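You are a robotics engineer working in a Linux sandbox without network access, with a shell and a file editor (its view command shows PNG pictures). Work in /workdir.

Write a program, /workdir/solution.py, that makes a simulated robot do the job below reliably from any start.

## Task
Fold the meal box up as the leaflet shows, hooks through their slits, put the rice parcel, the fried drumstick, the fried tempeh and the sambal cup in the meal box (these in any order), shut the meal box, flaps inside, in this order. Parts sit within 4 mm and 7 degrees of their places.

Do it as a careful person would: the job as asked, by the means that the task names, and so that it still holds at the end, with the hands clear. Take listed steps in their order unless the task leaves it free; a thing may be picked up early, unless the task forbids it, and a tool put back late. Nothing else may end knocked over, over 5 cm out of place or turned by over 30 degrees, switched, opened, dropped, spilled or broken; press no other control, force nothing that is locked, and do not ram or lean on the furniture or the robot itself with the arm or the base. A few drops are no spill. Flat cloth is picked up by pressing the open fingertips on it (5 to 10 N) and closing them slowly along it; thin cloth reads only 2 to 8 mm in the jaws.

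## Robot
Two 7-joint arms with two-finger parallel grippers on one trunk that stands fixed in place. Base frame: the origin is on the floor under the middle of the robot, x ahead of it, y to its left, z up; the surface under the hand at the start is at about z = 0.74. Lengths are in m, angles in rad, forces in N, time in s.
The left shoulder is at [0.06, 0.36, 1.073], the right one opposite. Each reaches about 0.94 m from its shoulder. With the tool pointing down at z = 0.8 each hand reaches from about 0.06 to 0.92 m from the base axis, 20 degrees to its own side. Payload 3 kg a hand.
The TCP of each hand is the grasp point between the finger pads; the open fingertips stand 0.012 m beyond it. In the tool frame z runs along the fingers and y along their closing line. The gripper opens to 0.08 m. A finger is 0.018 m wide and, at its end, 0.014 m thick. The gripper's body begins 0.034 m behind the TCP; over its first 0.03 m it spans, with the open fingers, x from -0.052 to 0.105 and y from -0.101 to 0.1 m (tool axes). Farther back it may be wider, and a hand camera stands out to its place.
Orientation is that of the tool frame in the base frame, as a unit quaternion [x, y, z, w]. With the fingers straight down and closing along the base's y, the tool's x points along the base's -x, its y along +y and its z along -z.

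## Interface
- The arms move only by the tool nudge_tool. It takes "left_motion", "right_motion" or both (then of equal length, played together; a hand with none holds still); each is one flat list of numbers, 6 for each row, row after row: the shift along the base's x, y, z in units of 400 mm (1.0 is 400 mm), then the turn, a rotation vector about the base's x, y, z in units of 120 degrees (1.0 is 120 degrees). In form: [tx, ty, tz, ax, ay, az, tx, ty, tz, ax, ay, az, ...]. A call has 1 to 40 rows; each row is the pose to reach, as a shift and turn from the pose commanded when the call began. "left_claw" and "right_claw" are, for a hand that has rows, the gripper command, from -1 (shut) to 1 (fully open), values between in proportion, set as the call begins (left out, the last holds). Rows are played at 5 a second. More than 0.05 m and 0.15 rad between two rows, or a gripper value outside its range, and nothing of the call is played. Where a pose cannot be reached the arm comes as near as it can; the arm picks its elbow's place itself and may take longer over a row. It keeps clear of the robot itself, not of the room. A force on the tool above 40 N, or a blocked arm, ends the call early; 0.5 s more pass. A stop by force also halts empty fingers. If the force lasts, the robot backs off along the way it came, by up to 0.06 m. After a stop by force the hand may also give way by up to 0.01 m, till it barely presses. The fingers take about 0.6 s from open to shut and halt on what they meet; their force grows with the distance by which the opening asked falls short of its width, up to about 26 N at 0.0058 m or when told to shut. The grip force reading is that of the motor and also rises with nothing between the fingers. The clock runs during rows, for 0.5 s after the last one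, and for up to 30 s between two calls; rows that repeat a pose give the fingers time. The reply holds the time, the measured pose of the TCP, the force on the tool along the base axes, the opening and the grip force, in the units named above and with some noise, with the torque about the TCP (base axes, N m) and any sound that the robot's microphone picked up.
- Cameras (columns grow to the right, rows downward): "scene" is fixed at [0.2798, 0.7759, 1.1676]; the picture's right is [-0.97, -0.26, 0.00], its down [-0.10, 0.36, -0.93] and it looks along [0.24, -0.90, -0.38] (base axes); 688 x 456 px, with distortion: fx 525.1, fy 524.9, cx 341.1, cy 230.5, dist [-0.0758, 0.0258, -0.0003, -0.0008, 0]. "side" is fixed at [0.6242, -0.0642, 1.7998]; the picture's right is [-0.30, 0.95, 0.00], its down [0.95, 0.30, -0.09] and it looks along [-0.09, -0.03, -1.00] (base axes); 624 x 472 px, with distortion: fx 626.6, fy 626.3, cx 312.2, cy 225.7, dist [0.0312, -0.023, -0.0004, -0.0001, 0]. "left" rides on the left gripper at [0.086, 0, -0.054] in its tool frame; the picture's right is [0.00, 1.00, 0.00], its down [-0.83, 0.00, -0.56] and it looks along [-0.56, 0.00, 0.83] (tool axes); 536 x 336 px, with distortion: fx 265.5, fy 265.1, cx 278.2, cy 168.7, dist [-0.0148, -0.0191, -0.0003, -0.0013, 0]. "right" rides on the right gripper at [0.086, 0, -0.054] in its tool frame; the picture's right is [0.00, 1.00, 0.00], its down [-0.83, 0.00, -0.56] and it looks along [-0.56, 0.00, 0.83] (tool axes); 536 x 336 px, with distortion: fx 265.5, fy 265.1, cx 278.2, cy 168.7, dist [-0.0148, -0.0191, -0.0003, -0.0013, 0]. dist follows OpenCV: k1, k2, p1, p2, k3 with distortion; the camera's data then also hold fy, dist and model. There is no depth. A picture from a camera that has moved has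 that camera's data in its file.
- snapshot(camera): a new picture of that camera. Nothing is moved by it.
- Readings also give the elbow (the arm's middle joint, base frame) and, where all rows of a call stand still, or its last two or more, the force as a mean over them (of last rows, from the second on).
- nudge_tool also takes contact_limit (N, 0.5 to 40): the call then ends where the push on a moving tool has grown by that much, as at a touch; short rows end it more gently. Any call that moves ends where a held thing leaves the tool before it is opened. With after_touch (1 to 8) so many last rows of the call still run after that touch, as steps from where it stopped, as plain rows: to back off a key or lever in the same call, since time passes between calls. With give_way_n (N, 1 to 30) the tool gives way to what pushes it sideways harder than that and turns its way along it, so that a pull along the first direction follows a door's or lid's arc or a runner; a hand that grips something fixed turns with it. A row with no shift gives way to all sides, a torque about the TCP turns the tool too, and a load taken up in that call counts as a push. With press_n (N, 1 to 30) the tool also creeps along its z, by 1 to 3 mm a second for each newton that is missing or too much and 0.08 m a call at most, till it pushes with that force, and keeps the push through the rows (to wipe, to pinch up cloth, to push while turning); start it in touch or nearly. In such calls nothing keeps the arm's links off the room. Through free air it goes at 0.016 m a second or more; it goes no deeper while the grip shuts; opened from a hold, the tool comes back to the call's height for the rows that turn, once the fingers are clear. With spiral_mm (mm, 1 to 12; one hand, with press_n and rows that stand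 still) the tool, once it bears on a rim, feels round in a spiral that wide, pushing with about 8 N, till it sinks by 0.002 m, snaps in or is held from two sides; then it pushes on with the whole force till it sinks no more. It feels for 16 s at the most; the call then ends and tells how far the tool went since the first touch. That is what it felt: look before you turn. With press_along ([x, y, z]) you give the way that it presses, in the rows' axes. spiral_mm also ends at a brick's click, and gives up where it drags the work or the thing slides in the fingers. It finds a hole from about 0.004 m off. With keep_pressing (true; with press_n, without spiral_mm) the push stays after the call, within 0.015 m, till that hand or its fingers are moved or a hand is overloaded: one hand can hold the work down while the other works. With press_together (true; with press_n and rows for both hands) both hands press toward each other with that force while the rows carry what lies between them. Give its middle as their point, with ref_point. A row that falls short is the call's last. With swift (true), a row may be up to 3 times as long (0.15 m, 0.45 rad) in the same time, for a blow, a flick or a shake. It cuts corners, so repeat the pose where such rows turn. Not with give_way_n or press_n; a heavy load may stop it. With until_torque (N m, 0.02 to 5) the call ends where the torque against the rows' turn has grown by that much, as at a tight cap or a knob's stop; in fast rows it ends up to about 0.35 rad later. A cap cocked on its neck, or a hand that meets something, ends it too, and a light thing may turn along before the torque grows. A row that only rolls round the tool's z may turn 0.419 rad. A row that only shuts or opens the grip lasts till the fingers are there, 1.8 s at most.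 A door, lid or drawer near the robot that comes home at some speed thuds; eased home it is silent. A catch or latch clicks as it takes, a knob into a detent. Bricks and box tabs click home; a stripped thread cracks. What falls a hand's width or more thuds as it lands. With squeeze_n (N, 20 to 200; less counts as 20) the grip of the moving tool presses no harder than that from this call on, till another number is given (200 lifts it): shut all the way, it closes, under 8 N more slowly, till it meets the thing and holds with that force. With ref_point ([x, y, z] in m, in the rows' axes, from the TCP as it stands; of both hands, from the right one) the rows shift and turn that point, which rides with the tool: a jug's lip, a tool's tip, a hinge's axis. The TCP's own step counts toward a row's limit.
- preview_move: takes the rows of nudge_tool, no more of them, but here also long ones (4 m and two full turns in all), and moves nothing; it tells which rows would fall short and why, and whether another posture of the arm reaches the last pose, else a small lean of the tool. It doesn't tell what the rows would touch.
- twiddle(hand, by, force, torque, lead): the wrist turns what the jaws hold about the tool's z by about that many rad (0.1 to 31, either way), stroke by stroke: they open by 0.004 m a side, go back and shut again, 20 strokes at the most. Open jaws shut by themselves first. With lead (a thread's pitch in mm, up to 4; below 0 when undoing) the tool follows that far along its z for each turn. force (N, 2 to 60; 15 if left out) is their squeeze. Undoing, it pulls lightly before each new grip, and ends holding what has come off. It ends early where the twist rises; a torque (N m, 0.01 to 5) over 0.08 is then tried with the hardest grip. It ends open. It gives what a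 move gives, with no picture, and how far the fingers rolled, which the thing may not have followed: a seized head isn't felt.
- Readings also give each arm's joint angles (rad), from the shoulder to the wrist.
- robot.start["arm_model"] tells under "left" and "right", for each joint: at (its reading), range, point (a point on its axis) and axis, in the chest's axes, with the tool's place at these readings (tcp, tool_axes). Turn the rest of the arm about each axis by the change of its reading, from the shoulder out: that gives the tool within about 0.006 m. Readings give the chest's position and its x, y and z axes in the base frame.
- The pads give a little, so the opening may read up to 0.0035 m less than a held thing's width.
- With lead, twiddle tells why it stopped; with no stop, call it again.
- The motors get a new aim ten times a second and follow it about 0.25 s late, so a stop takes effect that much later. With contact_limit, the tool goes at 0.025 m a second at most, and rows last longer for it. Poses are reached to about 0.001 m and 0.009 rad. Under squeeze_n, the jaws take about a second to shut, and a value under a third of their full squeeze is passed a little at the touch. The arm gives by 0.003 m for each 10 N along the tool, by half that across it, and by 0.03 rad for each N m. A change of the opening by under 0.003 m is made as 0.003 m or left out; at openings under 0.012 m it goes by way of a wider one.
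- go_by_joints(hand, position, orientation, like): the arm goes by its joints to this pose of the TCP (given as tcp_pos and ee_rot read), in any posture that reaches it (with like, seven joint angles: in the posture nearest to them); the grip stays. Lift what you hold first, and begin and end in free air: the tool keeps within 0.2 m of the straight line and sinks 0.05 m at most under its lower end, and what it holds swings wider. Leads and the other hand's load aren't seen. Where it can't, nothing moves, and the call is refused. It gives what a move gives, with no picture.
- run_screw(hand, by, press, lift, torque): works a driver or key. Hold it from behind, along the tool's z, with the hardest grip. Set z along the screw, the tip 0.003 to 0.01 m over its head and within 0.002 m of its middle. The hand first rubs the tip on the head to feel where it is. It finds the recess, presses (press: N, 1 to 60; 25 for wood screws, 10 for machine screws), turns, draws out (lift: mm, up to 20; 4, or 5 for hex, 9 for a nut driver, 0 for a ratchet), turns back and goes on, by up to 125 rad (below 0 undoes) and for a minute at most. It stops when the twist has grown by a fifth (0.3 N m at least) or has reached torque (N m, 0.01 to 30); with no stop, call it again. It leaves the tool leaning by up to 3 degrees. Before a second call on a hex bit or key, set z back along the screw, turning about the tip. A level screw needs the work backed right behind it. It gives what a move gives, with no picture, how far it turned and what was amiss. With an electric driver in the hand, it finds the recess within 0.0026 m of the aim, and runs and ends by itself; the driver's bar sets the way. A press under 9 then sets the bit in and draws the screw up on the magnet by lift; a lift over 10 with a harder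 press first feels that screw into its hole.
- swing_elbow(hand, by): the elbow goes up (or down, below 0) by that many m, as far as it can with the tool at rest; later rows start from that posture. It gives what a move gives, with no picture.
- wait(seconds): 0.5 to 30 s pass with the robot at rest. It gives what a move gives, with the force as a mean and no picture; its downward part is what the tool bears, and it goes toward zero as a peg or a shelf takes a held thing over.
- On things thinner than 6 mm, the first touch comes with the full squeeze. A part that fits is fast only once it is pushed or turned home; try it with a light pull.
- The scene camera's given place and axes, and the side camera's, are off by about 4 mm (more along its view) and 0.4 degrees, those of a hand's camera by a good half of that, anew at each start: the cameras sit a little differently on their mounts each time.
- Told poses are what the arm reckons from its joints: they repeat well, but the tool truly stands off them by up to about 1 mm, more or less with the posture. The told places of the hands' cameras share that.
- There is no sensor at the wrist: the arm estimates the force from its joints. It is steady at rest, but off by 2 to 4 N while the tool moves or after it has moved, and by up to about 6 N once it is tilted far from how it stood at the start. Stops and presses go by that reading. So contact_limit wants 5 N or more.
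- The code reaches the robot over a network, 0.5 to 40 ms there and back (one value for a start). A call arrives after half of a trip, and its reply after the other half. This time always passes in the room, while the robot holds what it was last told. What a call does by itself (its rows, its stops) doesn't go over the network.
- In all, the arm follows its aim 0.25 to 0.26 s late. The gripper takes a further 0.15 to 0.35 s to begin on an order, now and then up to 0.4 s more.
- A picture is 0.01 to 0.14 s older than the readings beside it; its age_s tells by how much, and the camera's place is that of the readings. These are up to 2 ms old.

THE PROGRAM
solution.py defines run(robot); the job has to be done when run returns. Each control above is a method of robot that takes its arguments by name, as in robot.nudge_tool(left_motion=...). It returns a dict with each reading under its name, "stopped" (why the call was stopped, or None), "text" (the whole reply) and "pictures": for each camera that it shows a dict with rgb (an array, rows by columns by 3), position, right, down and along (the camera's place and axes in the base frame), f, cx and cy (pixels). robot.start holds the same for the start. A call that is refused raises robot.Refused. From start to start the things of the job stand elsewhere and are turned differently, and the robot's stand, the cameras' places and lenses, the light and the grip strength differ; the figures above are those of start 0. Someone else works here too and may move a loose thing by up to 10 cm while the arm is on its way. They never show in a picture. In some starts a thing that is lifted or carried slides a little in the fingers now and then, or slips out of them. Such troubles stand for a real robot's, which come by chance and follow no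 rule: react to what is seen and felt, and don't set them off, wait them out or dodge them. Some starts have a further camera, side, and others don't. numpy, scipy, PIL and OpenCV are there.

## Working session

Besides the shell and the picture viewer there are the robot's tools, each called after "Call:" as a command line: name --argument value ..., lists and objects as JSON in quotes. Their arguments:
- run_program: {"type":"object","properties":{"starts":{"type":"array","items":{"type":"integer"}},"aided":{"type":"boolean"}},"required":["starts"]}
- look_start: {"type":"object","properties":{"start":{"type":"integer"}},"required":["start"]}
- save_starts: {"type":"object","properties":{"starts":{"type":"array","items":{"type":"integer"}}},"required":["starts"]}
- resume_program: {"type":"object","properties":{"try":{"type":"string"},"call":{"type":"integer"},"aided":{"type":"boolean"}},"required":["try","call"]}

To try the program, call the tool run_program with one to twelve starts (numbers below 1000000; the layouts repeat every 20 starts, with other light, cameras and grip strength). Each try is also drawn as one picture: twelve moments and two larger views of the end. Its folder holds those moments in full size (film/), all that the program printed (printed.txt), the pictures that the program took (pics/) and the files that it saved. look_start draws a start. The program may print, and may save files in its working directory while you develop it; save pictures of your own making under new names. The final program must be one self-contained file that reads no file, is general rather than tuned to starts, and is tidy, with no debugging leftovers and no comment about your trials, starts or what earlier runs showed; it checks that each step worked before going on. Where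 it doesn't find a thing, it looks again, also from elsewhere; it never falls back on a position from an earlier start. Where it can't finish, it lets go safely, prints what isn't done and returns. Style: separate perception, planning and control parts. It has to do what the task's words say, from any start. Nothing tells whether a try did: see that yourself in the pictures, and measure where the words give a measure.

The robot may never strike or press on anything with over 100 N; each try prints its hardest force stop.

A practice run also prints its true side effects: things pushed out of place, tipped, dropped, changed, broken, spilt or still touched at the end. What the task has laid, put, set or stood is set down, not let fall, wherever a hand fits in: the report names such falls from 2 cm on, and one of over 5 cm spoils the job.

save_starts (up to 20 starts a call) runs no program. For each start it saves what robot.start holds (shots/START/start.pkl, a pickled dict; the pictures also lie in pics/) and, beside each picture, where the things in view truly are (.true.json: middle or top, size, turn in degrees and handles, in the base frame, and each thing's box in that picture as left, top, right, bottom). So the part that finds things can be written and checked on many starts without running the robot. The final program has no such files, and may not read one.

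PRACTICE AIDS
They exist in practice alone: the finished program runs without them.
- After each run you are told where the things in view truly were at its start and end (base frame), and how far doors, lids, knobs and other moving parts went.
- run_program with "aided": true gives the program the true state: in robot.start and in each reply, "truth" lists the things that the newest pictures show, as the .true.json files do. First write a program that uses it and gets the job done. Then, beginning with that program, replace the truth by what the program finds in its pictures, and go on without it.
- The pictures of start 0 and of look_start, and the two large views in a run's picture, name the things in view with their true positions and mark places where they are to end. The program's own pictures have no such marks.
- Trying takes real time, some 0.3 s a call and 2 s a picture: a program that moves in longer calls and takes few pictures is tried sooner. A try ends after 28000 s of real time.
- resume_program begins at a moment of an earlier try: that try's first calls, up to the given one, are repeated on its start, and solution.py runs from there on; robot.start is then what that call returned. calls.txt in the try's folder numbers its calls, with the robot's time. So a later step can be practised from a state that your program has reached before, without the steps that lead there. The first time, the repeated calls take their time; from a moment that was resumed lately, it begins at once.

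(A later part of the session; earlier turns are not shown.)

View /workdir/tmp/a.png

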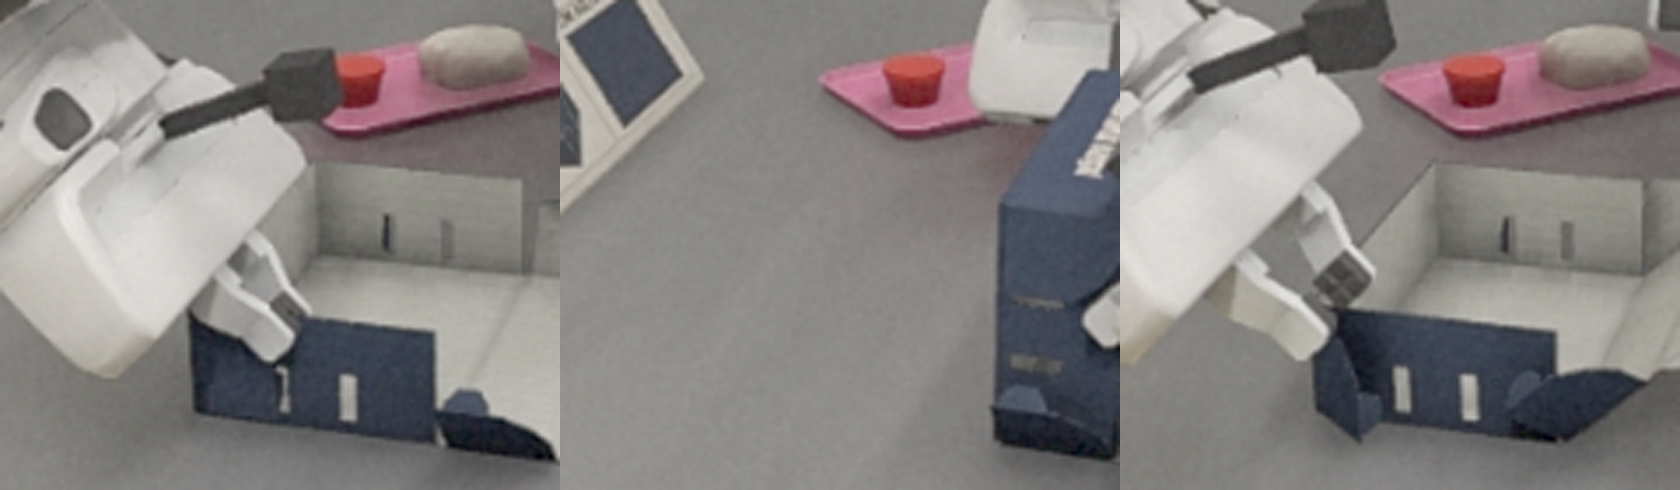

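```bash
cd /workdir && ls dev runs && cat dev/lib1.py
```

```text
dev:
L
e1.py
e2.py
e3.py
e4.py
e5.py
e6.py
f1.py
f2.py
f3.py
lib0.py
lib1.py
mk.py
p1.py
p2.py
p3.py
p4.py
util.py

runs:
002_start15
003_start15
004_start19
005_start19
006_start19
007_start19
008_start19
008_start39
010_start0
010_start19
010_start39
010_start59
011_start0
011_start19
011_start39
012_start0
013_start0
013_start20
013_start40
014_start0
014_start20
014_start40
015_start0
015_start20
015_start40
015_start60
016_start0
016_start20
016_start40
import numpy as np, cv2, time
from scipy.spatial.transform import Rotation as Rot, Slerp
np.set_printoptions(precision=1, suppress=True, linewidth=200)
def rz(a): return Rot.from_euler('z',a,degrees=True).as_matrix()
def ry(a): return Rot.from_euler('y',a,degrees=True).as_matrix()
def rx(a): return Rot.from_euler('x',a,degrees=True).as_matrix()
def cs(a): return np.array([np.cos(np.radians(a)),np.sin(np.radians(a))])
V=lambda *a: np.array(a,float)
D0=np.diag([1.,-1,-1])
def ori(az,pitch=0,roll=0): return rz(az)@ry(pitch)@rx(roll)@D0
HAND={1:'left',-1:'right'}
LOG=open('log.txt','w')
def log(*a):
    print(*a,file=LOG); LOG.flush()
SH={'meal box':'box','left wall':'LW','right wall':'RW','front wall':'FW','back wall':'BW','lid':'LID','tuck flap':'TF','left lid wing':'LWG','right lid wing':'RWG'}
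for a in('front','back'):
    for b in('left','right'):
        SH[f'{a} {b} corner tab']=(a[0]+b[0]).upper()+'T'; SH[f'{a} {b} hook']=(a[0]+b[0]).upper()+'H'
def truth(r): return {SH.get(t['name'].replace('meal box ',''),t['name']):t for t in r.get('truth',[])}
SEEN={}
KNOWN=('time','left','right','chest')
class Rig:
    """poses in mm in the work frame (origin o, rotation Rb); hands are +1 (left) and -1 (right)"""
    def __init__(s,robot):
        s.r=robot; s.last=robot.start; s.cmd={}; s.o=V(0,0,740); s.Rb=np.eye(3)
        if 'time' not in s.last: s.last=robot.wait(seconds=0.5)
        for h in HAND: s.sync(h)
    def raw(s,h): return 1000*V(*s.last[HAND[h]+'_tcp_pos']),Rot.from_quat(s.last[HAND[h]+'_ee_rot']).as_matrix()
    def loc(s,p): return (p[0]-s.o)@s.Rb,s.Rb.T@p[1]
    def at(s,h): return s.loc(s.raw(h))
    def aim(s,h): return s.loc(s.cmd[h])
    def force(s,h): return V(*s.last[HAND[h]+'_contact_force'])@s.Rb
    def sync(s,h): s.cmd[h]=s.raw(h)
    def rows(s,h,way):
        a=s.cmd[h]; out=[]
        for p,R,v in way:
            b=(s.o+s.Rb@V(*p),s.Rb@R)
            n=int(max(1,np.ceil(np.linalg.norm(b[0]-a[0])/min(v*0.2,48)-1e-6),np.ceil(Rot.from_matrix(b[1]@a[1].T).magnitude()/0.145)))
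            sl=Slerp([0,1],Rot.from_matrix([a[1],b[1]]))
            out+=[(a[0]+(b[0]-a[0])*t,sl(t).as_matrix()) for t in np.arange(1,n+1)/n]; a=b
        return out
    def move(s,ways,claw={},**kw):
        paths={h:s.rows(h,w) for h,w in ways.items()}
        for h in claw: paths.setdefault(h,[s.cmd[h]])
        n=max(len(p) for p in paths.values())
        paths={h:p+[p[-1]]*(n-len(p)) for h,p in paths.items()}
        for i in range(0,n,40):
            a=dict(kw)
            for h,p in paths.items():
                p0,R0=s.cmd[h]; rows=[]
                for q,R in p[i:i+40]: rows+=list((q-p0)/400)+list(Rot.from_matrix(R@R0.T).as_rotvec()/np.radians(120))
                a[HAND[h]+'_motion']=[float(x) for x in rows]
                if h in claw: a[HAND[h]+'_claw']=float(claw[h]/40-1)
            s.last=s.r.nudge_tool(**a)
            for l in s.last['text'].split('\n'):
                if (not l.startswith(KNOWN) or ':' not in l) and 'stops so far' not in l: log('   !!',l[:90])
            if s.last['stopped']:
                for h in HAND: s.sync(h)
                return False
            for h,p in paths.items():
                s.cmd[h]=p[i:i+40][-1]
                if np.linalg.norm(s.cmd[h][0]-s.raw(h)[0])>3+0.8*np.linalg.norm(s.force(h)):
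                    log('   SHORT',h,s.aim(h)[0],s.at(h)[0],s.last[HAND[h]+'_joint angles']); s.sync(h)
        return True
    def go(s,h,*way,claw=None,**kw): return s.move({h:way} if way else {},{} if claw is None else {h:claw},**kw)
    def wait(s,t): s.last=s.r.wait(seconds=t)
    def snap(s,*cams):
        for c in cams: r=s.r.snapshot(camera=HAND.get(c,c))
        return r['pictures'][HAND.get(c,c)]
    def reframe(s):
        T=truth(s.last); b=T['box']; yaw=b['yaw']
        ax=[np.degrees(np.arctan2(T[k]['axis'][1],T[k]['axis'][0]))-o for k,o in(('LW',90),('RW',-90),('FW',180),('BW',0),('LID',0)) if k in T]
        if ax: yaw+=((ax[0]-yaw+180)%360-180)*0.8
        s.o=V(b['centre'][0]*1000,b['centre'][1]*1000,740); s.Rb=rz(yaw)
    def st(s,tag,*hs):
        T=truth(s.last); b=T.get('box')
        log(tag,s.last['time'],*[f"{HAND[h][0]}{s.at(h)[0]} F{s.force(h)}" for h in hs],
            b and f"| {((1000*V(*b['centre'])-s.o)@s.Rb).round()} {b['yaw']:g} t{b['tilt']}",' '.join(f"{k}={T[k]['now']:g}" for k in sorted(T) if abs(T[k].get('now',0)-SEEN.get(k,0))>0.7))
        SEEN.update({k:T[k]['now'] for k in T if abs(T[k].get('now',0)-SEEN.get(k,0))>0.7})
```

```bash
cd /workdir && cat dev/f1.py dev/f2.py dev/f3.py dev/p4.py dev/mk.py dev/util.py dev/L
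```

```text
def face(pt,az,lean=0,cam=-1):
    """leading bottom edge of the fingers at pt, pushing toward az; lean>0 top forward; cam=+1 camera leads"""
    R=ori(az+90-90*cam,cam*lean)
    return V(*pt)-R@V(9*cam,0,12),R
def up(A,h,z=110,v=200):
    p,R=A.aim(h); return (V(p[0],p[1],max(z,p[2])),R,v)
def over(A,h,p,R,z=110):
    return [up(A,h,z),((p[0],p[1],z),R,200),(p,R,150)]
def hold(A,h,x,y,R,gap=80,other=None):
    ways={h:over(A,h,V(x,y,19),R)}
    cl={h:gap}
    if other:
        p,R2,g=other; cl[-h]=g
        ways[-h]=over(A,-h,p,R2)
    A.move(ways,cl)
    A.go(h,((x,y,5),R,12)); A.st('hold',h); A.held=(h,V(x,y,5),R)
def edge_pose(s,hx,y,u,z,lean=0): return face((s*(hx+u),y,z),90+90*s,lean)
def engage(A,h,P,L):
    for k in range(3):
        A.go(h,(*P(L+4,4),100),(*P(L+4,-2),10))
        dz=A.at(h)[0][2]-P(L+4,0)[0][2]
        ok=A.go(h,(*P(L+4,dz+HOV),10),(*P(L+3.5,dz+HOV),10),(*P(L-4,dz+HOV),8))
        du=(A.at(h)[0]-P(L,dz)[0])@(P(1,0)[0]-P(0,0)[0])
        A.st(f'engaged dz {dz:.1f} du {du:.1f} hov {A.at(h)[0][2]-P(L,dz)[0][2]:.1f}',h,-h)
        if ok: return dz,du
        A.go(h,(*P(L+8,6),50)); A.reframe(); A.go(A.held[0],(V(*A.aim(-h)[0][:2],5),A.held[2],12))
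def side_wall(A,s,top,dwell):
    P=lambda u,z:edge_pose(s,88,0,u,z)
    dz,du=engage(A,s,P,58)
    A.go(s,*[(*P(*((54.5+du)*cs(a)+[0,dz])),25) for a in range(4,41,4)]); A.st('40',s,-s)
    A.go(s,(*P(62,33),100),(*P(62,3),100),*[(*P(*(58*cs(b)-[0,11])),100) for b in np.linspace(14,90,8)],*[(*P(*(46*cs(b)+[0,1+dz])),100) for b in (90,105,120,135,150,160,164,top-1,top)]); A.st('top',s)
    A.wait(dwell); A.st('dwelt',s)
    A.go(s,*[(*P(*(46*cs(b)+[0,1])),100) for b in (150,130,110,90)],(*P(10,50),100),(*P(10,75),100)); A.st('off',s)
def hook(A,s,y):
    lean=18
    P=lambda u,z,l=lean:edge_pose(s,130.3,y,u,z,l)
    p=A.aim(s)[0]
    A.go(s,(*P(15,max(p[2]-12,25)),150))
    dz,du=engage(A,s,P,11.2)
    r=8
    A.go(s,*[(*P(*(r*cs(a)+[du,dz])),10) for a in (15,30,45,60)],
     *[(*P(*(r*cs(a)+[du,dz+1]),lean*(1-(a-60)/120)),12) for a in (75,90,105,120,135,150,160,168,176)]); A.st('176',s)
    A.go(s,(*P(-6,25,0),60)); A.st('off',s)
def vblock(sx,sy,phi,g=60,b=27,z=34,lean=-10,cam=1,slack=0.3,extra=0):
    t=V(sx*cs(phi)[0],-sy*cs(phi)[1]); m=V(sx*cs(phi)[1],sy*cs(phi)[0])
    B=V(sx*90.3,sy*58)+b*t+(0.75-extra)*m
    ya=sy*(58.75+slack); Ap=V(B[0]-sx*np.sqrt(g*g-(B[1]-ya)**2),ya)
    d=(B-Ap)/g; n=V(d[1],-d[0])*sx*sy
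    return face((*(Ap+B)/2,z),np.degrees(np.arctan2(n[1],n[0])),lean,cam)
def front_wall(A,h):
    P=lambda u,z,x=40*h,l=0:face((x,-58-u,z),90,l,1)
    hold(A,-h,-h*50,60,ori(90+90*h,4),other=(*P(62,5),0))
    A.snap(h)
    dz,du=engage(A,h,P,58)
    A.go(h,*[(*P(*((54.5+du)*cs(a)+[0,dz])),25) for a in range(4,41,4)]); A.st('40',h,-h)
    Q=lambda u,z:P(u,z,87.3*h,-10)
    A.go(h,(*P(64,33),100))
    A.go(h,(*Q(64,33),60),(*Q(62,3),100),*[(*Q(*(50*cs(b))),100) for b in np.linspace(4,50,5)],(*Q(15,36),60),(*Q(4,34),30),claw=60); A.st('raised',h)
def corner(A,h,sx,sy):
    A.go(h,*[(*vblock(sx,sy,a),40) for a in (0,15,30,45,60)]); A.snap(h); A.st('60',h)
    for a in (70,76,82,86,90):
        A.go(h,(*vblock(sx,sy,a),20)); A.st(f'tab {a}',h)
    A.snap(h)
    A.go(h,(*vblock(sx,sy,90,extra=1.5),20)); A.st('extra',h)
    p,R=vblock(sx,sy,90)
    A.go(h,(p+V(sx*15,sy*15,0),R,30),(p+V(sx*15,sy*15,50),R,100)); A.snap(h); A.st('released',h)
def drag(A,X,Y):
    R=ori(90)
    A.move({-1:[((0,0,150),R,200),((0,0,19),R,150),((0,0,DZ),R,12)],1:[((250,50,200),ori(0),200)]}); A.st('press',-1)
    tgt=(V(X,Y,740+DZ)-A.o)@A.Rb
    A.go(-1,(tgt,A.Rb.T@rz(90)@R,DV)); A.st('dragged',-1); A.go(-1,(tgt+V(0,0,30),A.aim(-1)[1],100))
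    A.reframe(); log(A.o)
def engage(A,h,P,L,air=False):
    for k in range(3):
        if air:
            dz=-5; ok=A.go(h,(*P(L+4,dz),100))
        else:
            ok=A.go(h,(*P(L+4,4),100),(*P(L+4,2),10),(*P(L+4,-1.5),3))
            dz=A.at(h)[0][2]-P(L+4,0)[0][2]
        ok=ok and A.go(h,(*P(L+3.5,dz-0.6),10),(*P(L-4,dz-0.6),8))
        du=(A.at(h)[0]-P(L,dz)[0])@(P(1,0)[0]-P(0,0)[0])
        A.st(f'engaged dz {dz:.1f} du {du:.1f} hov {A.at(h)[0][2]-P(L,dz)[0][2]:.1f}',h)
        if ok: return dz,du
        A.go(h,(*P(L+8,6),50)); A.reframe(); A.go(A.held[0],(V(*A.aim(-h)[0][:2],5),A.held[2],12))
def fold(A,h,P,L,r,top,dwell=0,air=False):
    dz,du=engage(A,h,P,L,air)
    A.go(h,*[(*P(*((L-3.5+du)*cs(a)+[0,dz])),25) for a in range(7,71,7)]); A.st('70',h)
    if air: dz=0.3
    A.go(h,*[(*P(*(r*cs(b)+0.75*cs(b-90)+[0,0.75+dz])),2*r) for b in list(range(95,top-6,12))+[top-6,top-2,top]]); A.st('top',h)
    if dwell: A.wait(dwell)
    A.go(h,*[(*P(*(r*cs(b)+[0,1.5])),100) for b in np.linspace(top-15,top/2-5,5)],(*P(*((L+15)*cs(top/2-15))),100)); A.st('off',h)
def flap(A,s,hx,y,L,*a,**k):
    P=lambda u,z:edge_pose(s,hx,y,u,z)
    A.go(s,(*P(L+4,max(A.aim(s)[0][2]-12,5)),150))
    fold(A,s,P,L,*a,**k); A.reframe()
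def clicked(A): return 'click' in A.last['text']
def corner(A,h,sx,sy):
    A.go(h,*[(*vblock(sx,sy,a),40) for a in (0,15,30,45,60,70,78,84,90)]); A.st('90',h)
    for e in (1,2,3,4):
        if clicked(A): break
        A.go(h,(*vblock(sx,sy,90,extra=e),20)); A.st(f'extra {e}',h)
    p,R=vblock(sx,sy,90)
    A.go(h,(p+V(sx*15,sy*15,0),R,50),(p+V(sx*15,sy*15,50),R,100)); A.st('released',h)
def tipped(p,R,a):
    c=V(0,58,0.75); return c+rx(-a)@(p-c),rx(-a)@R
def back(A):
    R=ori(90,-45); p=V(88,-10,46)-R@V(0,0,12)
    A.move({-1:[up(A,-1,130),(*face((-130,80,120),0,-30),200)],1:[up(A,1,130),(V(110,-60,130),ori(90),200)]},{1:30,-1:0})
    A.go(1,(p-40*R[:,2],R,150),(p,R,50)); A.st('at wall',1)
    A.go(1,claw=0); A.snap('scene'); A.wait(0.5); A.st(f"pinched {A.last['left_finger_gap']}",1)
    for b in (30,60,90):
        A.go(1,*[(*tipped(p,R,a),100) for a in range(b-24,b+1,6)]); A.st(f'tip {b}',1)
    log(A.last['left_joint angles'])
    A.go(-1,(*face((-125,80,27),0,-30),150)); A.snap('scene',-1)
    A.go(-1,(*face((-91,80,27),0,-30),30)); A.st('90',-1,1)
    for e in (1,2,3,4,5):
        if clicked(A): break
        A.go(-1,(*face((-91+e,80,27),0,-30),30)); A.st(f'extra {e}',-1,1)
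    A.go(-1,(*face((-130,80,30),0,-30),100),(*face((-150,60,120),0,-20),200))
    for b in (60,30,0):
        A.go(1,*[(*tipped(p,R,a),100) for a in range(b+24,b-1,-6)]); A.st(f'untip {b}',1)
    A.go(1,claw=30); A.go(1,(p-60*R[:,2],R,100)); A.snap('scene'); A.wait(0.5); A.st('upright'); A.reframe()
    Q=lambda e,z=30:face((91+8-e,27+11.5,z),145,-25)
    A.go(1,((160,-60,120),ori(45),200),((160,-20,120),ori(-35),200),(*Q(-30,90),200),(*Q(-30),100),claw=0)
    A.go(-1,((-150,-58,120),ori(180),200),((-45,-58,120),ori(180),200),((-45,-58,52),ori(180),100),claw=30); A.go(-1,claw=0); A.snap(1)
    A.go(1,(*Q(0),30)); A.st('90',1,-1)
    for e in (1,2,3,4,5):
        if clicked(A): break
        A.go(1,(*Q(e),30)); A.st(f'extra {e}',1,-1)
    A.go(1,(*Q(-30),100),(*Q(-40,100),100))
def engage(A,h,P,L,air=False):
    if air: dz=-1.5
    else:
        A.go(h,(*P(L-5,5),100),(*P(L-5,0),8))
        dz=A.at(h)[0][2]-P(L,1.5)[0][2]
        A.go(h,(*P(L-5,3.5),30),(*P(L+4,3.5),50))
    for k in range(3):
        ok=A.go(h,(*P(L+4,dz+2),100),(*P(L+4,dz+0.4),4),(*P(L-4,dz+0.4),8))
        du=(A.at(h)[0]-P(L,dz)[0])@(P(1,0)[0]-P(0,0)[0])
        A.st(f'engaged dz {dz:.1f} du {du:.1f} hov {A.at(h)[0][2]-P(L,dz)[0][2]:.1f}',h)
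        if ok: return dz,du
        A.go(h,(*P(L+4,3),30)); A.reframe(); A.go(A.held[0],(V(*A.aim(-h)[0][:2],5),A.held[2],12))
def fold(A,h,P,L,r,top,dwell=0,air=False):
    dz,du=engage(A,h,P,L,air)
    A.go(h,*[(*P(*((L-3.5+du)*cs(a)+[0,dz+0.4+a/60])),25) for a in range(7,85,7)])
    if air: dz=0.3
    A.go(h,*[(*P(*(r*cs(b)+0.75*cs(b-90)+[0,0.75+dz])),2*r) for b in list(range(100,top-6,12))+[top-6,top-2,top]]); A.st('top',h)
    if dwell: A.wait(dwell)
    A.go(h,*[(*P(*(r*cs(b)+[0,1.5])),100) for b in np.linspace(top-15,top/2-5,5)],(*P(*((L+15)*cs(top/2-15))),100)); A.st('off',h)
def front_wall(A,h):
    P=lambda u,z,x=40*h,l=0:face((x,-58-u,z),90,l,1)
    hold(A,-h,-h*50,60,ori(90+90*h,4),other=(*P(53,5),0))
    A.snap(h)
    dz,du=engage(A,h,P,58)
    A.go(h,*[(*P(*((54.5+du)*cs(a)+[0,dz+0.4])),25) for a in range(7,64,7)]); A.st('63',h,-h)
    Q=lambda u,z:P(u,z,87.3*h,-10)
    A.go(h,(*P(64,45),100))
    A.go(h,(*Q(60,45),60),(*Q(60,10),100),*[(*Q(*(58*cs(b)-[2,16])),100) for b in np.linspace(28,76,6)],(*Q(4,34),40),claw=60); A.st('raised',h)
def corner(A,h,sx,sy,slack=0.3):
    for aa in ((0,15),(30,45),(60,70),(78,84,90)):
        A.go(h,*[(*vblock(sx,sy,a,slack=slack),40) for a in aa]); A.st(f'tab {aa[-1]}',h)
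    for e in (1,2,3,4):
        if clicked(A): break
        A.go(h,(*vblock(sx,sy,90,extra=e,slack=slack),20)); A.st(f'extra {e}',h)
    p,R=vblock(sx,sy,90)
    A.go(h,(p+V(sx*15,sy*15,0),R,50),(p+V(sx*15,sy*15,50),R,100)); A.st('released',h)
def back(A):
    R=ori(90,-45); p=V(88,-10,46)-R@V(0,0,12)
    A.move({-1:[up(A,-1,130),(*face((-130,80,120),0,-30),200)],1:[up(A,1,130),(V(88,0,130),ori(90),200)]},{1:30,-1:0})
    A.go(1,(p+V(0,0,35),R,150),(p,R,50)); A.st('at wall',1)
    A.go(1,claw=0); A.snap('scene'); A.wait(0.5); A.st(f"pinched {A.last['left_finger_gap']}",1)
    for b in (30,60,90):
        A.go(1,*[(*tipped(p,R,a),100) for a in range(b-24,b+1,6)]); A.st(f'tip {b}',1)
    log(A.last['left_joint angles'])
    A.go(-1,(*face((-125,80,27),0,-30),150)); A.snap('scene',-1)
    A.go(-1,(*face((-91,80,27),0,-30),30)); A.st('90',-1,1)
    for e in (1,2,3,4,5):
        if clicked(A): break
        A.go(-1,(*face((-91+e,80,27),0,-30),30)); A.st(f'extra {e}',-1,1)
    A.go(-1,(*face((-130,80,30),0,-30),100),(*face((-150,60,120),0,-20),200))
    for b in (60,30,0):
        A.go(1,*[(*tipped(p,R,a),100) for a in range(b+24,b-1,-6)]); A.st(f'untip {b}',1)
    A.go(1,claw=30); A.go(1,(p+V(0,0,30),R,100),(p+V(80,0,50),R,100)); A.snap('scene'); A.wait(0.5); A.st('upright'); A.reframe()
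    Q=lambda e,z=30:face((91+8-e,27+11.5,z),145,-25)
    A.go(1,((170,-20,120),ori(45),200),((170,-20,120),ori(-35),200),(*Q(-35,90),200),(*Q(-35),100),claw=0)
    A.go(-1,((-150,-58,120),ori(180),200),((-45,-58,120),ori(180),200),((-45,-58,52),ori(180),100),claw=30); A.go(-1,claw=0); A.snap(1)
    A.go(1,(*Q(0),30)); A.st('90',1,-1)
    for e in (1,2,3,4,5):
        if clicked(A): break
        A.go(1,(*Q(e),30)); A.st(f'extra {e}',1,-1)
    A.go(1,(*Q(-30),100),(*Q(-40,100),100))
def run(robot):
    global DZ,DV
    k=which_start(robot); DZ,DV=5,60
    A=Rig(robot); A.reframe()
    drag(A,505,5)
    sw={0:1,20:0.5,40:1.5}[k]; dw={0:None,20:8,40:2}[k]
    for s in (1,-1):
        hold(A,-s,-s*45,0,ori(90+90*s,4),other=(*edge_pose(s,88,0,53,5),0))
        A.snap(s)
        flap(A,s,88,0,58,46,171,sw)
    for s in (-1,1):
        if s==1: hold(A,-s,-s*45,0,ori(90+90*s,4),other=(*edge_pose(s,130.3,-76,15,25,18),0)); A.snap(s)
        for y in (-76,76):
            hook(A,s,y); A.reframe()
        A.snap(s)
        flap(A,s,90.3,80,40.75,32,125)
        if dw:
            hold(A,-s,-s*60,140,ori(90+90*s,4),20,other=(*edge_pose(s,86,196,26,5),0)); A.snap(s)
            flap(A,s,86,196,22,17,174,dw,air=True)
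    if dw:
        P=lambda u,z:face((55,230.5+u,z),-90)
        A.go(1,*over(A,1,*P(32,10),60)); A.snap(1)
        fold(A,1,P,28,21,174,dw,air=True); A.reframe()
    front_wall(A,1); A.reframe()
    corner(A,1,1,-1); A.reframe()
    p,R=vblock(-1,-1,0)
    A.move({1:[up(A,1),((100,-20,110),ori(0),200)],-1:[up(A,-1),((-100,0,110),ori(180),200)]})
    hold(A,1,50,60,ori(0,4),other=(p+V(0,-12,0),R,60)); A.snap(-1)
    corner(A,-1,-1,-1,3); A.reframe()
    back(A)
    A.snap('scene'); A.wait(2); A.st('end')
#!/usr/bin/env python3
"""mk.py files... : concatenates into solution.py, adds which_start(robot) for experiments"""
import sys,glob,json,re
F={}
for f in glob.glob('/workdir/shots/*/pics/000_scene.json'):
    F[int(f.split('/')[-3])]=json.load(open(f))['position']
src=''.join(open('/workdir/dev/'+f).read()+'\n' for f in sys.argv[1:])
if 'which_start' in src:
    src+=f"\n_FP={F}\ndef which_start(robot):\n    p=robot.start['pictures']['scene']['position']\n    return min(_FP,key=lambda k:np.linalg.norm(p-_FP[k]))\n"
compile(src,'solution.py','exec')
open('/workdir/solution.py','w').write(src)
import json,glob,numpy as np,cv2,os,sys
from PIL import Image
def load(f):
    d=json.load(open(f[:-4]+'.json')); d={k:(np.array(v,float) if isinstance(v,list) else v) for k,v in d.items()}
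    d['rgb']=np.array(Image.open(f).convert('RGB')); return d
def project(p,P):
    P=np.asarray(P,float)-p['position']
    z=P@p['along']; x=P@p['right']/z; y=P@p['down']/z
    k1,k2,p1,p2,k3=p.get('dist',np.zeros(5)); r2=x*x+y*y; k=1+k1*r2+k2*r2**2+k3*r2**3
    u=x*k+2*p1*x*y+p2*(r2+2*x*x); v=y*k+p1*(r2+2*y*y)+2*p2*x*y
    bad=(z<=0.005)|(r2>2.2)
    return np.stack([np.where(bad,-1e4,u*p['f']+p['cx']),np.where(bad,-1e4,v*p.get('fy',p['f'])+p['cy'])],-1)
def montage(fs,out='tmp/a.png',cols=3,scale=1,crop=None):
    ims=[np.array(Image.open(f).convert('RGB')) if isinstance(f,str) else f for f in fs]
    if crop: ims=[i[crop[1]:crop[3],crop[0]:crop[2]] for i in ims]
    ims=[cv2.resize(i,None,fx=scale,fy=scale,interpolation=cv2.INTER_CUBIC if scale>=1 else cv2.INTER_AREA) for i in ims]
    h=max(i.shape[0] for i in ims);w=max(i.shape[1] for i in ims);cols=min(cols,len(ims))
    M=np.zeros((h*((len(ims)+cols-1)//cols),w*cols,3),np.uint8)
    for k,i in enumerate(ims):
        if isinstance(fs[k],str): cv2.putText(i,os.path.basename(fs[k])[:-4],(3,14),0,0.5,(255,255,0),1)
        M[h*(k//cols):h*(k//cols)+i.shape[0],w*(k%cols):w*(k%cols)+i.shape[1]]=i
    Image.fromarray(M).save(out)
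def lastrun(k=1): return sorted(glob.glob('/workdir/runs/*'),key=lambda f:int(os.path.basename(f).split('_')[0]))[-k]
#!/bin/bash
date; for d in $(ls -d /workdir/runs/* | tail -${1:-1}); do echo == $d; cat $d/log.txt; done
```

```bash
cd /workdir && ls start0/pics runs/016_start0 runs/016_start0/pics tmp && cat runs/016_start0/log.txt | tail -60 && cat start0/pics/000_scene.json
```

```text
runs/016_start0:
calls.txt
film
film.png
log.txt
pics
printed.txt
solution.py

runs/016_start0/pics:
000_left.json
000_left.png
000_right.json
000_right.png
000_scene.json
000_scene.png
000_side.json
000_side.png
008_left.json
008_left.png
022_right.json
022_right.png
049_right.json
049_right.png
061_left.json
061_left.png
078_left.json
078_left.png
090_left.json
090_left.png
110_right.json
110_right.png
120_scene.json
120_scene.png
126_scene.json
126_scene.png
127_right.json
127_right.png
141_scene.json
141_scene.png
147_left.json
147_left.png
155_scene.json
155_scene.png

start0/pics:
000_left.json
000_left.png
000_right.json
000_right.png
000_scene.json
000_scene.png
000_side.json
000_side.png

tmp:
a.png
all_left.png
all_right.png
all_scene.png
all_side.png
b.png
geo.py
lay.py
layouts.png
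ov.py
rect.py
engaged dz 0.1 du -0.2 hov 0.6 56.5 r[-146.2  -76.5   14.9] F[-7.9 -0.7  0.3] | [0. 0. 1.] 90 t0 FW=0.1
176 60.4 r[-131.5  -76.3   14.6] F[0.3 0.7 1.7] | [ 0. -1.  1.] 90 t0 FLH=172
off 61.3 r[-132.9  -75.5   37. ] F[ 0.9  1.2 -1.1] | [ 0. -1.  1.] 90 t0 FLH=89.8
engaged dz 0.1 du -0.1 hov 1.0 67.8 r[-146.2   76.2   15.3] F[-8.3 -0.9  0.9] | [0. 0. 1.] 90 t0 
176 71.5 r[-130.8   75.8   14.9] F[-1.1  2.1  2.7] | [0. 0. 1.] 90 t0 BLH=172
off 72.4 r[-133.    76.    37.3] F[ 1.7  0.5 -0.9] | [0. 0. 1.] 90 t0 BLH=88.6
engaged dz 0.5 du -0.6 hov 0.2 77.9 r[-139.4   80.3   12.7] F[-6.3  0.6 -1.2] | [0. 0. 1.] 89 t0 BLH=152.3 BLT=1
top 82.3 r[-81.5  80.   39.7] F[ 0.9 -0.6 -0.3] | [0. 0. 1.] 89 t0 BLH=92.4 BLT=125
off 84.2 r[-136.6   79.9   52.7] F[ 2.4  0.5 -0.4] | [0. 0. 1.] 89 t0 BLT=61.8
hold 88.5 r[-45.   -0.9  13.9] F[-2.1  4.  20.5] | [-0.  1.  1.] 89 t0 FLH=88.6
engaged dz 0.4 du -0.9 hov 1.2 94.0 l[145.5 -75.9  15.8] F[ 7.1 -1.3 -0.2] | [-0.  1.  1.] 89 t0 
176 97.8 l[130.8 -75.7  15.2] F[0.2 0.1 1.7] | [0. 0. 1.] 89 t0 FRH=172
off 98.7 l[133.7 -75.6  37.1] F[ 0.  -0.2 -1.4] | [0. 0. 1.] 89 t0 FRH=90.1
engaged dz 0.4 du -0.7 hov 1.0 105.2 l[145.6  76.6  15.6] F[8.9 1.2 1.8] | [1. 0. 1.] 89 t0 
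176 108.9 l[130.5  76.5  15.1] F[0.1 0.  3.7] | [1. 0. 1.] 89 t0 BRH=172
off 109.8 l[133.6  76.3  37.5] F[ 0.5 -0.2 -2.5] | [1. 0. 1.] 89 t0 BRH=89.2
engaged dz 0.6 du -1.9 hov 0.8 115.3 l[138.2  80.5  13.4] F[ 7.1 -1.6 -0.1] | [0. 0. 1.] 89 t0 BRH=151.7
top 119.8 l[77.1 79.6 47. ] F[-5.9  3.  14. ] | [0. 0. 1.] 89 t0 BRH=93 BRT=122.1
off 121.7 l[136.7  80.9  53. ] F[-1.4  1.1 -0.9] | [ 0. -1.  1.] 89 t0 BRT=55.2
hold 127.3 r[-50.3  59.9  13.5] F[-3.9  5.9 22.7] | [-0.  1.  1.] 89 t0 FRH=89
engaged dz 0.6 du -2.1 hov 2.0 131.8 l[  40.4 -122.9   14.6] F[ 0.3 -5.4 -0.2] | [-0.  1.  1.] 89 t0 FW=1
63 136.0 l[ 39.2 -90.9  60.2] F[-0.1 -1.  -1.7] r[-49.9  59.8  13.5] F[-3.9  5.5 22.3] | [-0.  1.  1.] 90 t0 FW=12.5
raised 140.4 l[ 87.3 -75.1  49.3] F[ 2.3 -5.1  8.5] | [1. 2. 1.] 90 t0 FW=80
tab 15 141.3 l[ 88.3 -66.4  44.1] F[ 1.3 -3.6 -0.7] | [0. 0. 1.] 90 t0 FRT=15.4 FW=90.5
tab 45 142.2 l[ 86.2 -59.8  43.8] F[ 2.5 -4.8 -1.4] | [0. 0. 1.] 90 t0 FRT=43.4
tab 70 143.1 l[ 78.7 -56.1  44.8] F[ 2.8 -2.8 -0.5] | [0. 0. 1.] 90 t0 FRT=67.9
tab 90 144.2 l[ 69.9 -54.7  44.9] F[ 2.  -4.3 -2. ] | [0. 0. 1.] 90 t0 FRT=87
   !! heard: click
extra 1 145.0 l[ 69.5 -54.8  44.8] F[ 3.2 -2.3 -1.2] | [0. 0. 1.] 90 t0 FRT=87.9
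released 146.7 l[ 84.6 -68.4  94.6] F[ 1.2 -0.4 -1. ] | [0. 0. 1.] 90 t0 
hold 156.2 l[49.6 59.5 14.1] F[ 5.8  5.4 23.6] | [ 0. -1.  1.] 90 t0 
tab 15 157.4 r[-89.3 -67.4  44.3] F[ 1.6 -0.6 -2.7] | [-1. -1.  1.] 90 t0 FLT=16.4
tab 45 158.3 r[-86.7 -60.7  44.9] F[ 0.7 -0.2 -1.7] | [-1. -1.  1.] 90 t0 FLT=45.9
tab 70 159.2 r[-80.  -57.   44.9] F[ 1.3  0.6 -1.1] | [-1. -1.  1.] 90 t0 FLT=71.1
   !! heard: click
tab 90 160.3 r[-72.2 -56.2  44.3] F[-1.8 -0.2 -1.4] | [-1. -1.  1.] 90 t0 FLT=88.4
released 161.8 r[-84.8 -69.9  93.8] F[-0.   1.  -1.5] | [-1. -1.  1.] 90 t0 
at wall 168.1 l[ 88.  -18.1  55.2] F[ 1.4 -0.7  0.3] | [0. 0. 1.] 90 t0 
pinched 0.0012 170.2 l[ 88.  -18.2  55. ] F[ 1.5 -0.5  0.3] | [-0.  1.  2.] 90 t1 
tip 30 171.7 l[88.5 18.9 86.4] F[-0.3 -1.6  0.5] | [-0.  9. 31.] 90 t29 
tip 60 173.2 l[87.6 66.5 94.5] F[-0.5 -1.3  1.2] | [-0. 31. 52.] 89 t59 
tip 90 175.0 l[ 88.4 111.   77.9] F[-0.3 -0.5  0.9] | [ 1. 57. 60.] 90 t91 RWG=0.8
[2.166, 1.138, -1.278, 2.738, -0.654, -0.503, 1.988]
90 178.1 r[-107.    79.3   33.3] F[-6.7  2.3 -0.9] l[ 90.4 111.2  77.7] F[4.3 0.  4. ] | [ 5. 57. 61.] 90 t92 BLT=75.6 FLT=90.7 FRT=51.4
extra 1 178.8 r[-106.3   79.3   33.8] F[-7.1  2.7 -0.9] l[ 90.6 111.2  77.7] F[5.  0.  3.6] | [ 5. 57. 61.] 90 t92 BLT=76.5 RW=91.8
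extra 2 179.5 r[-105.8   79.    33.4] F[-7.8  2.8 -0.3] l[ 90.8 111.1  77.7] F[5.2 0.  3.6] | [ 6. 57. 61.] 90 t92 
extra 3 180.2 r[-104.5   78.6   33.7] F[-9.1  2.9 -0.2] l[ 91.5 110.9  77.7] F[5.9 0.  3.4] | [ 6. 56. 61.] 90 t92 BLT=77.6
extra 4 180.9 r[-104.3   78.1   33.4] F[-9.3  2.8  0. ] l[ 91.5 110.9  77.7] F[5.9 0.  3.5] | [ 7. 56. 61.] 90 t92 
extra 5 181.7 r[-103.1   78.2   33.3] F[-10.8   2.7   0.3] l[ 92.3 110.7  77.7] F[ 7.5 -0.1  3. ] | [ 8. 56. 61.] 90 t92 RW=92.7
untip 60 185.0 l[87.9 65.9 94.9] F[-0.1  1.7  2.6] | [-0. 29. 53.] 89 t64 RW=91.4
untip 30 186.5 l[87.3 18.2 88.8] F[ 2.8 -1.   5.2] | [-1.  6. 32.] 90 t33 RW=90.2
untip 0 188.0 l[ 88.4 -18.5  56.9] F[ 2.5 -0.5  3. ] | [0. 0. 2.] 90 t1 BLT=61.6
upright 192.1 | [-0.  1.  1.] 90 t0 
90 202.9 l[110.8  29.8  39.2] F[ 3.4 -2.1  2.6] r[-45.2 -57.7  52.1] F[ 0.4  0.8 -1.5] | [-2.  1.  1.] 91 t0 BRT=68.3
extra 1 203.7 l[109.3  29.3  39. ] F[ 3.3 -2.5  3.3] r[-45.1 -57.7  52.1] F[-0.   0.9 -1.4] | [-2.  2.  1.] 91 t0 BRT=70
extra 2 204.4 l[108.3  29.5  39. ] F[ 3.7 -3.   4.1] r[-45.1 -57.7  52.1] F[-0.   1.1 -1.5] | [-2.  2.  1.] 91 t0 BRT=71.2
extra 3 205.1 l[107.5  29.2  39. ] F[ 3.4 -2.8  3.4] r[-45.1 -57.7  52.1] F[ 0.4  1.4 -1.6] | [-2.  2.  1.] 92 t0 BRT=72.5 FW=89.8
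extra 4 205.8 l[106.4  29.4  39.2] F[ 3.4 -2.8  3.8] r[-45.1 -57.7  52.1] F[ 0.4  1.5 -1.7] | [-2.  2.  1.] 92 t0 BRT=73.8
extra 5 206.5 l[105.2  29.3  39.4] F[ 3.3 -1.9  3.9] r[-45.1 -57.6  52.1] F[ 0.5  1.6 -1.6] | [-2.  2.  1.] 92 t0 BRT=75.3
end 210.8 | [-1.  1.  1.] 90 t0 BRT=60.1
{"position": [0.2798, 0.7759, 1.1676], "right": [-0.9667, -0.256, 0.0], "down": [-0.0962, 0.3634, -0.9266], "along": [0.2372, -0.8958, -0.376], "f": 525.1, "cx": 341.1, "cy": 230.5, "fy": 524.9, "dist": [-0.0758, 0.0258, -0.0003, -0.0008, 0], "model": "radial", "age_s": 0.069}
```

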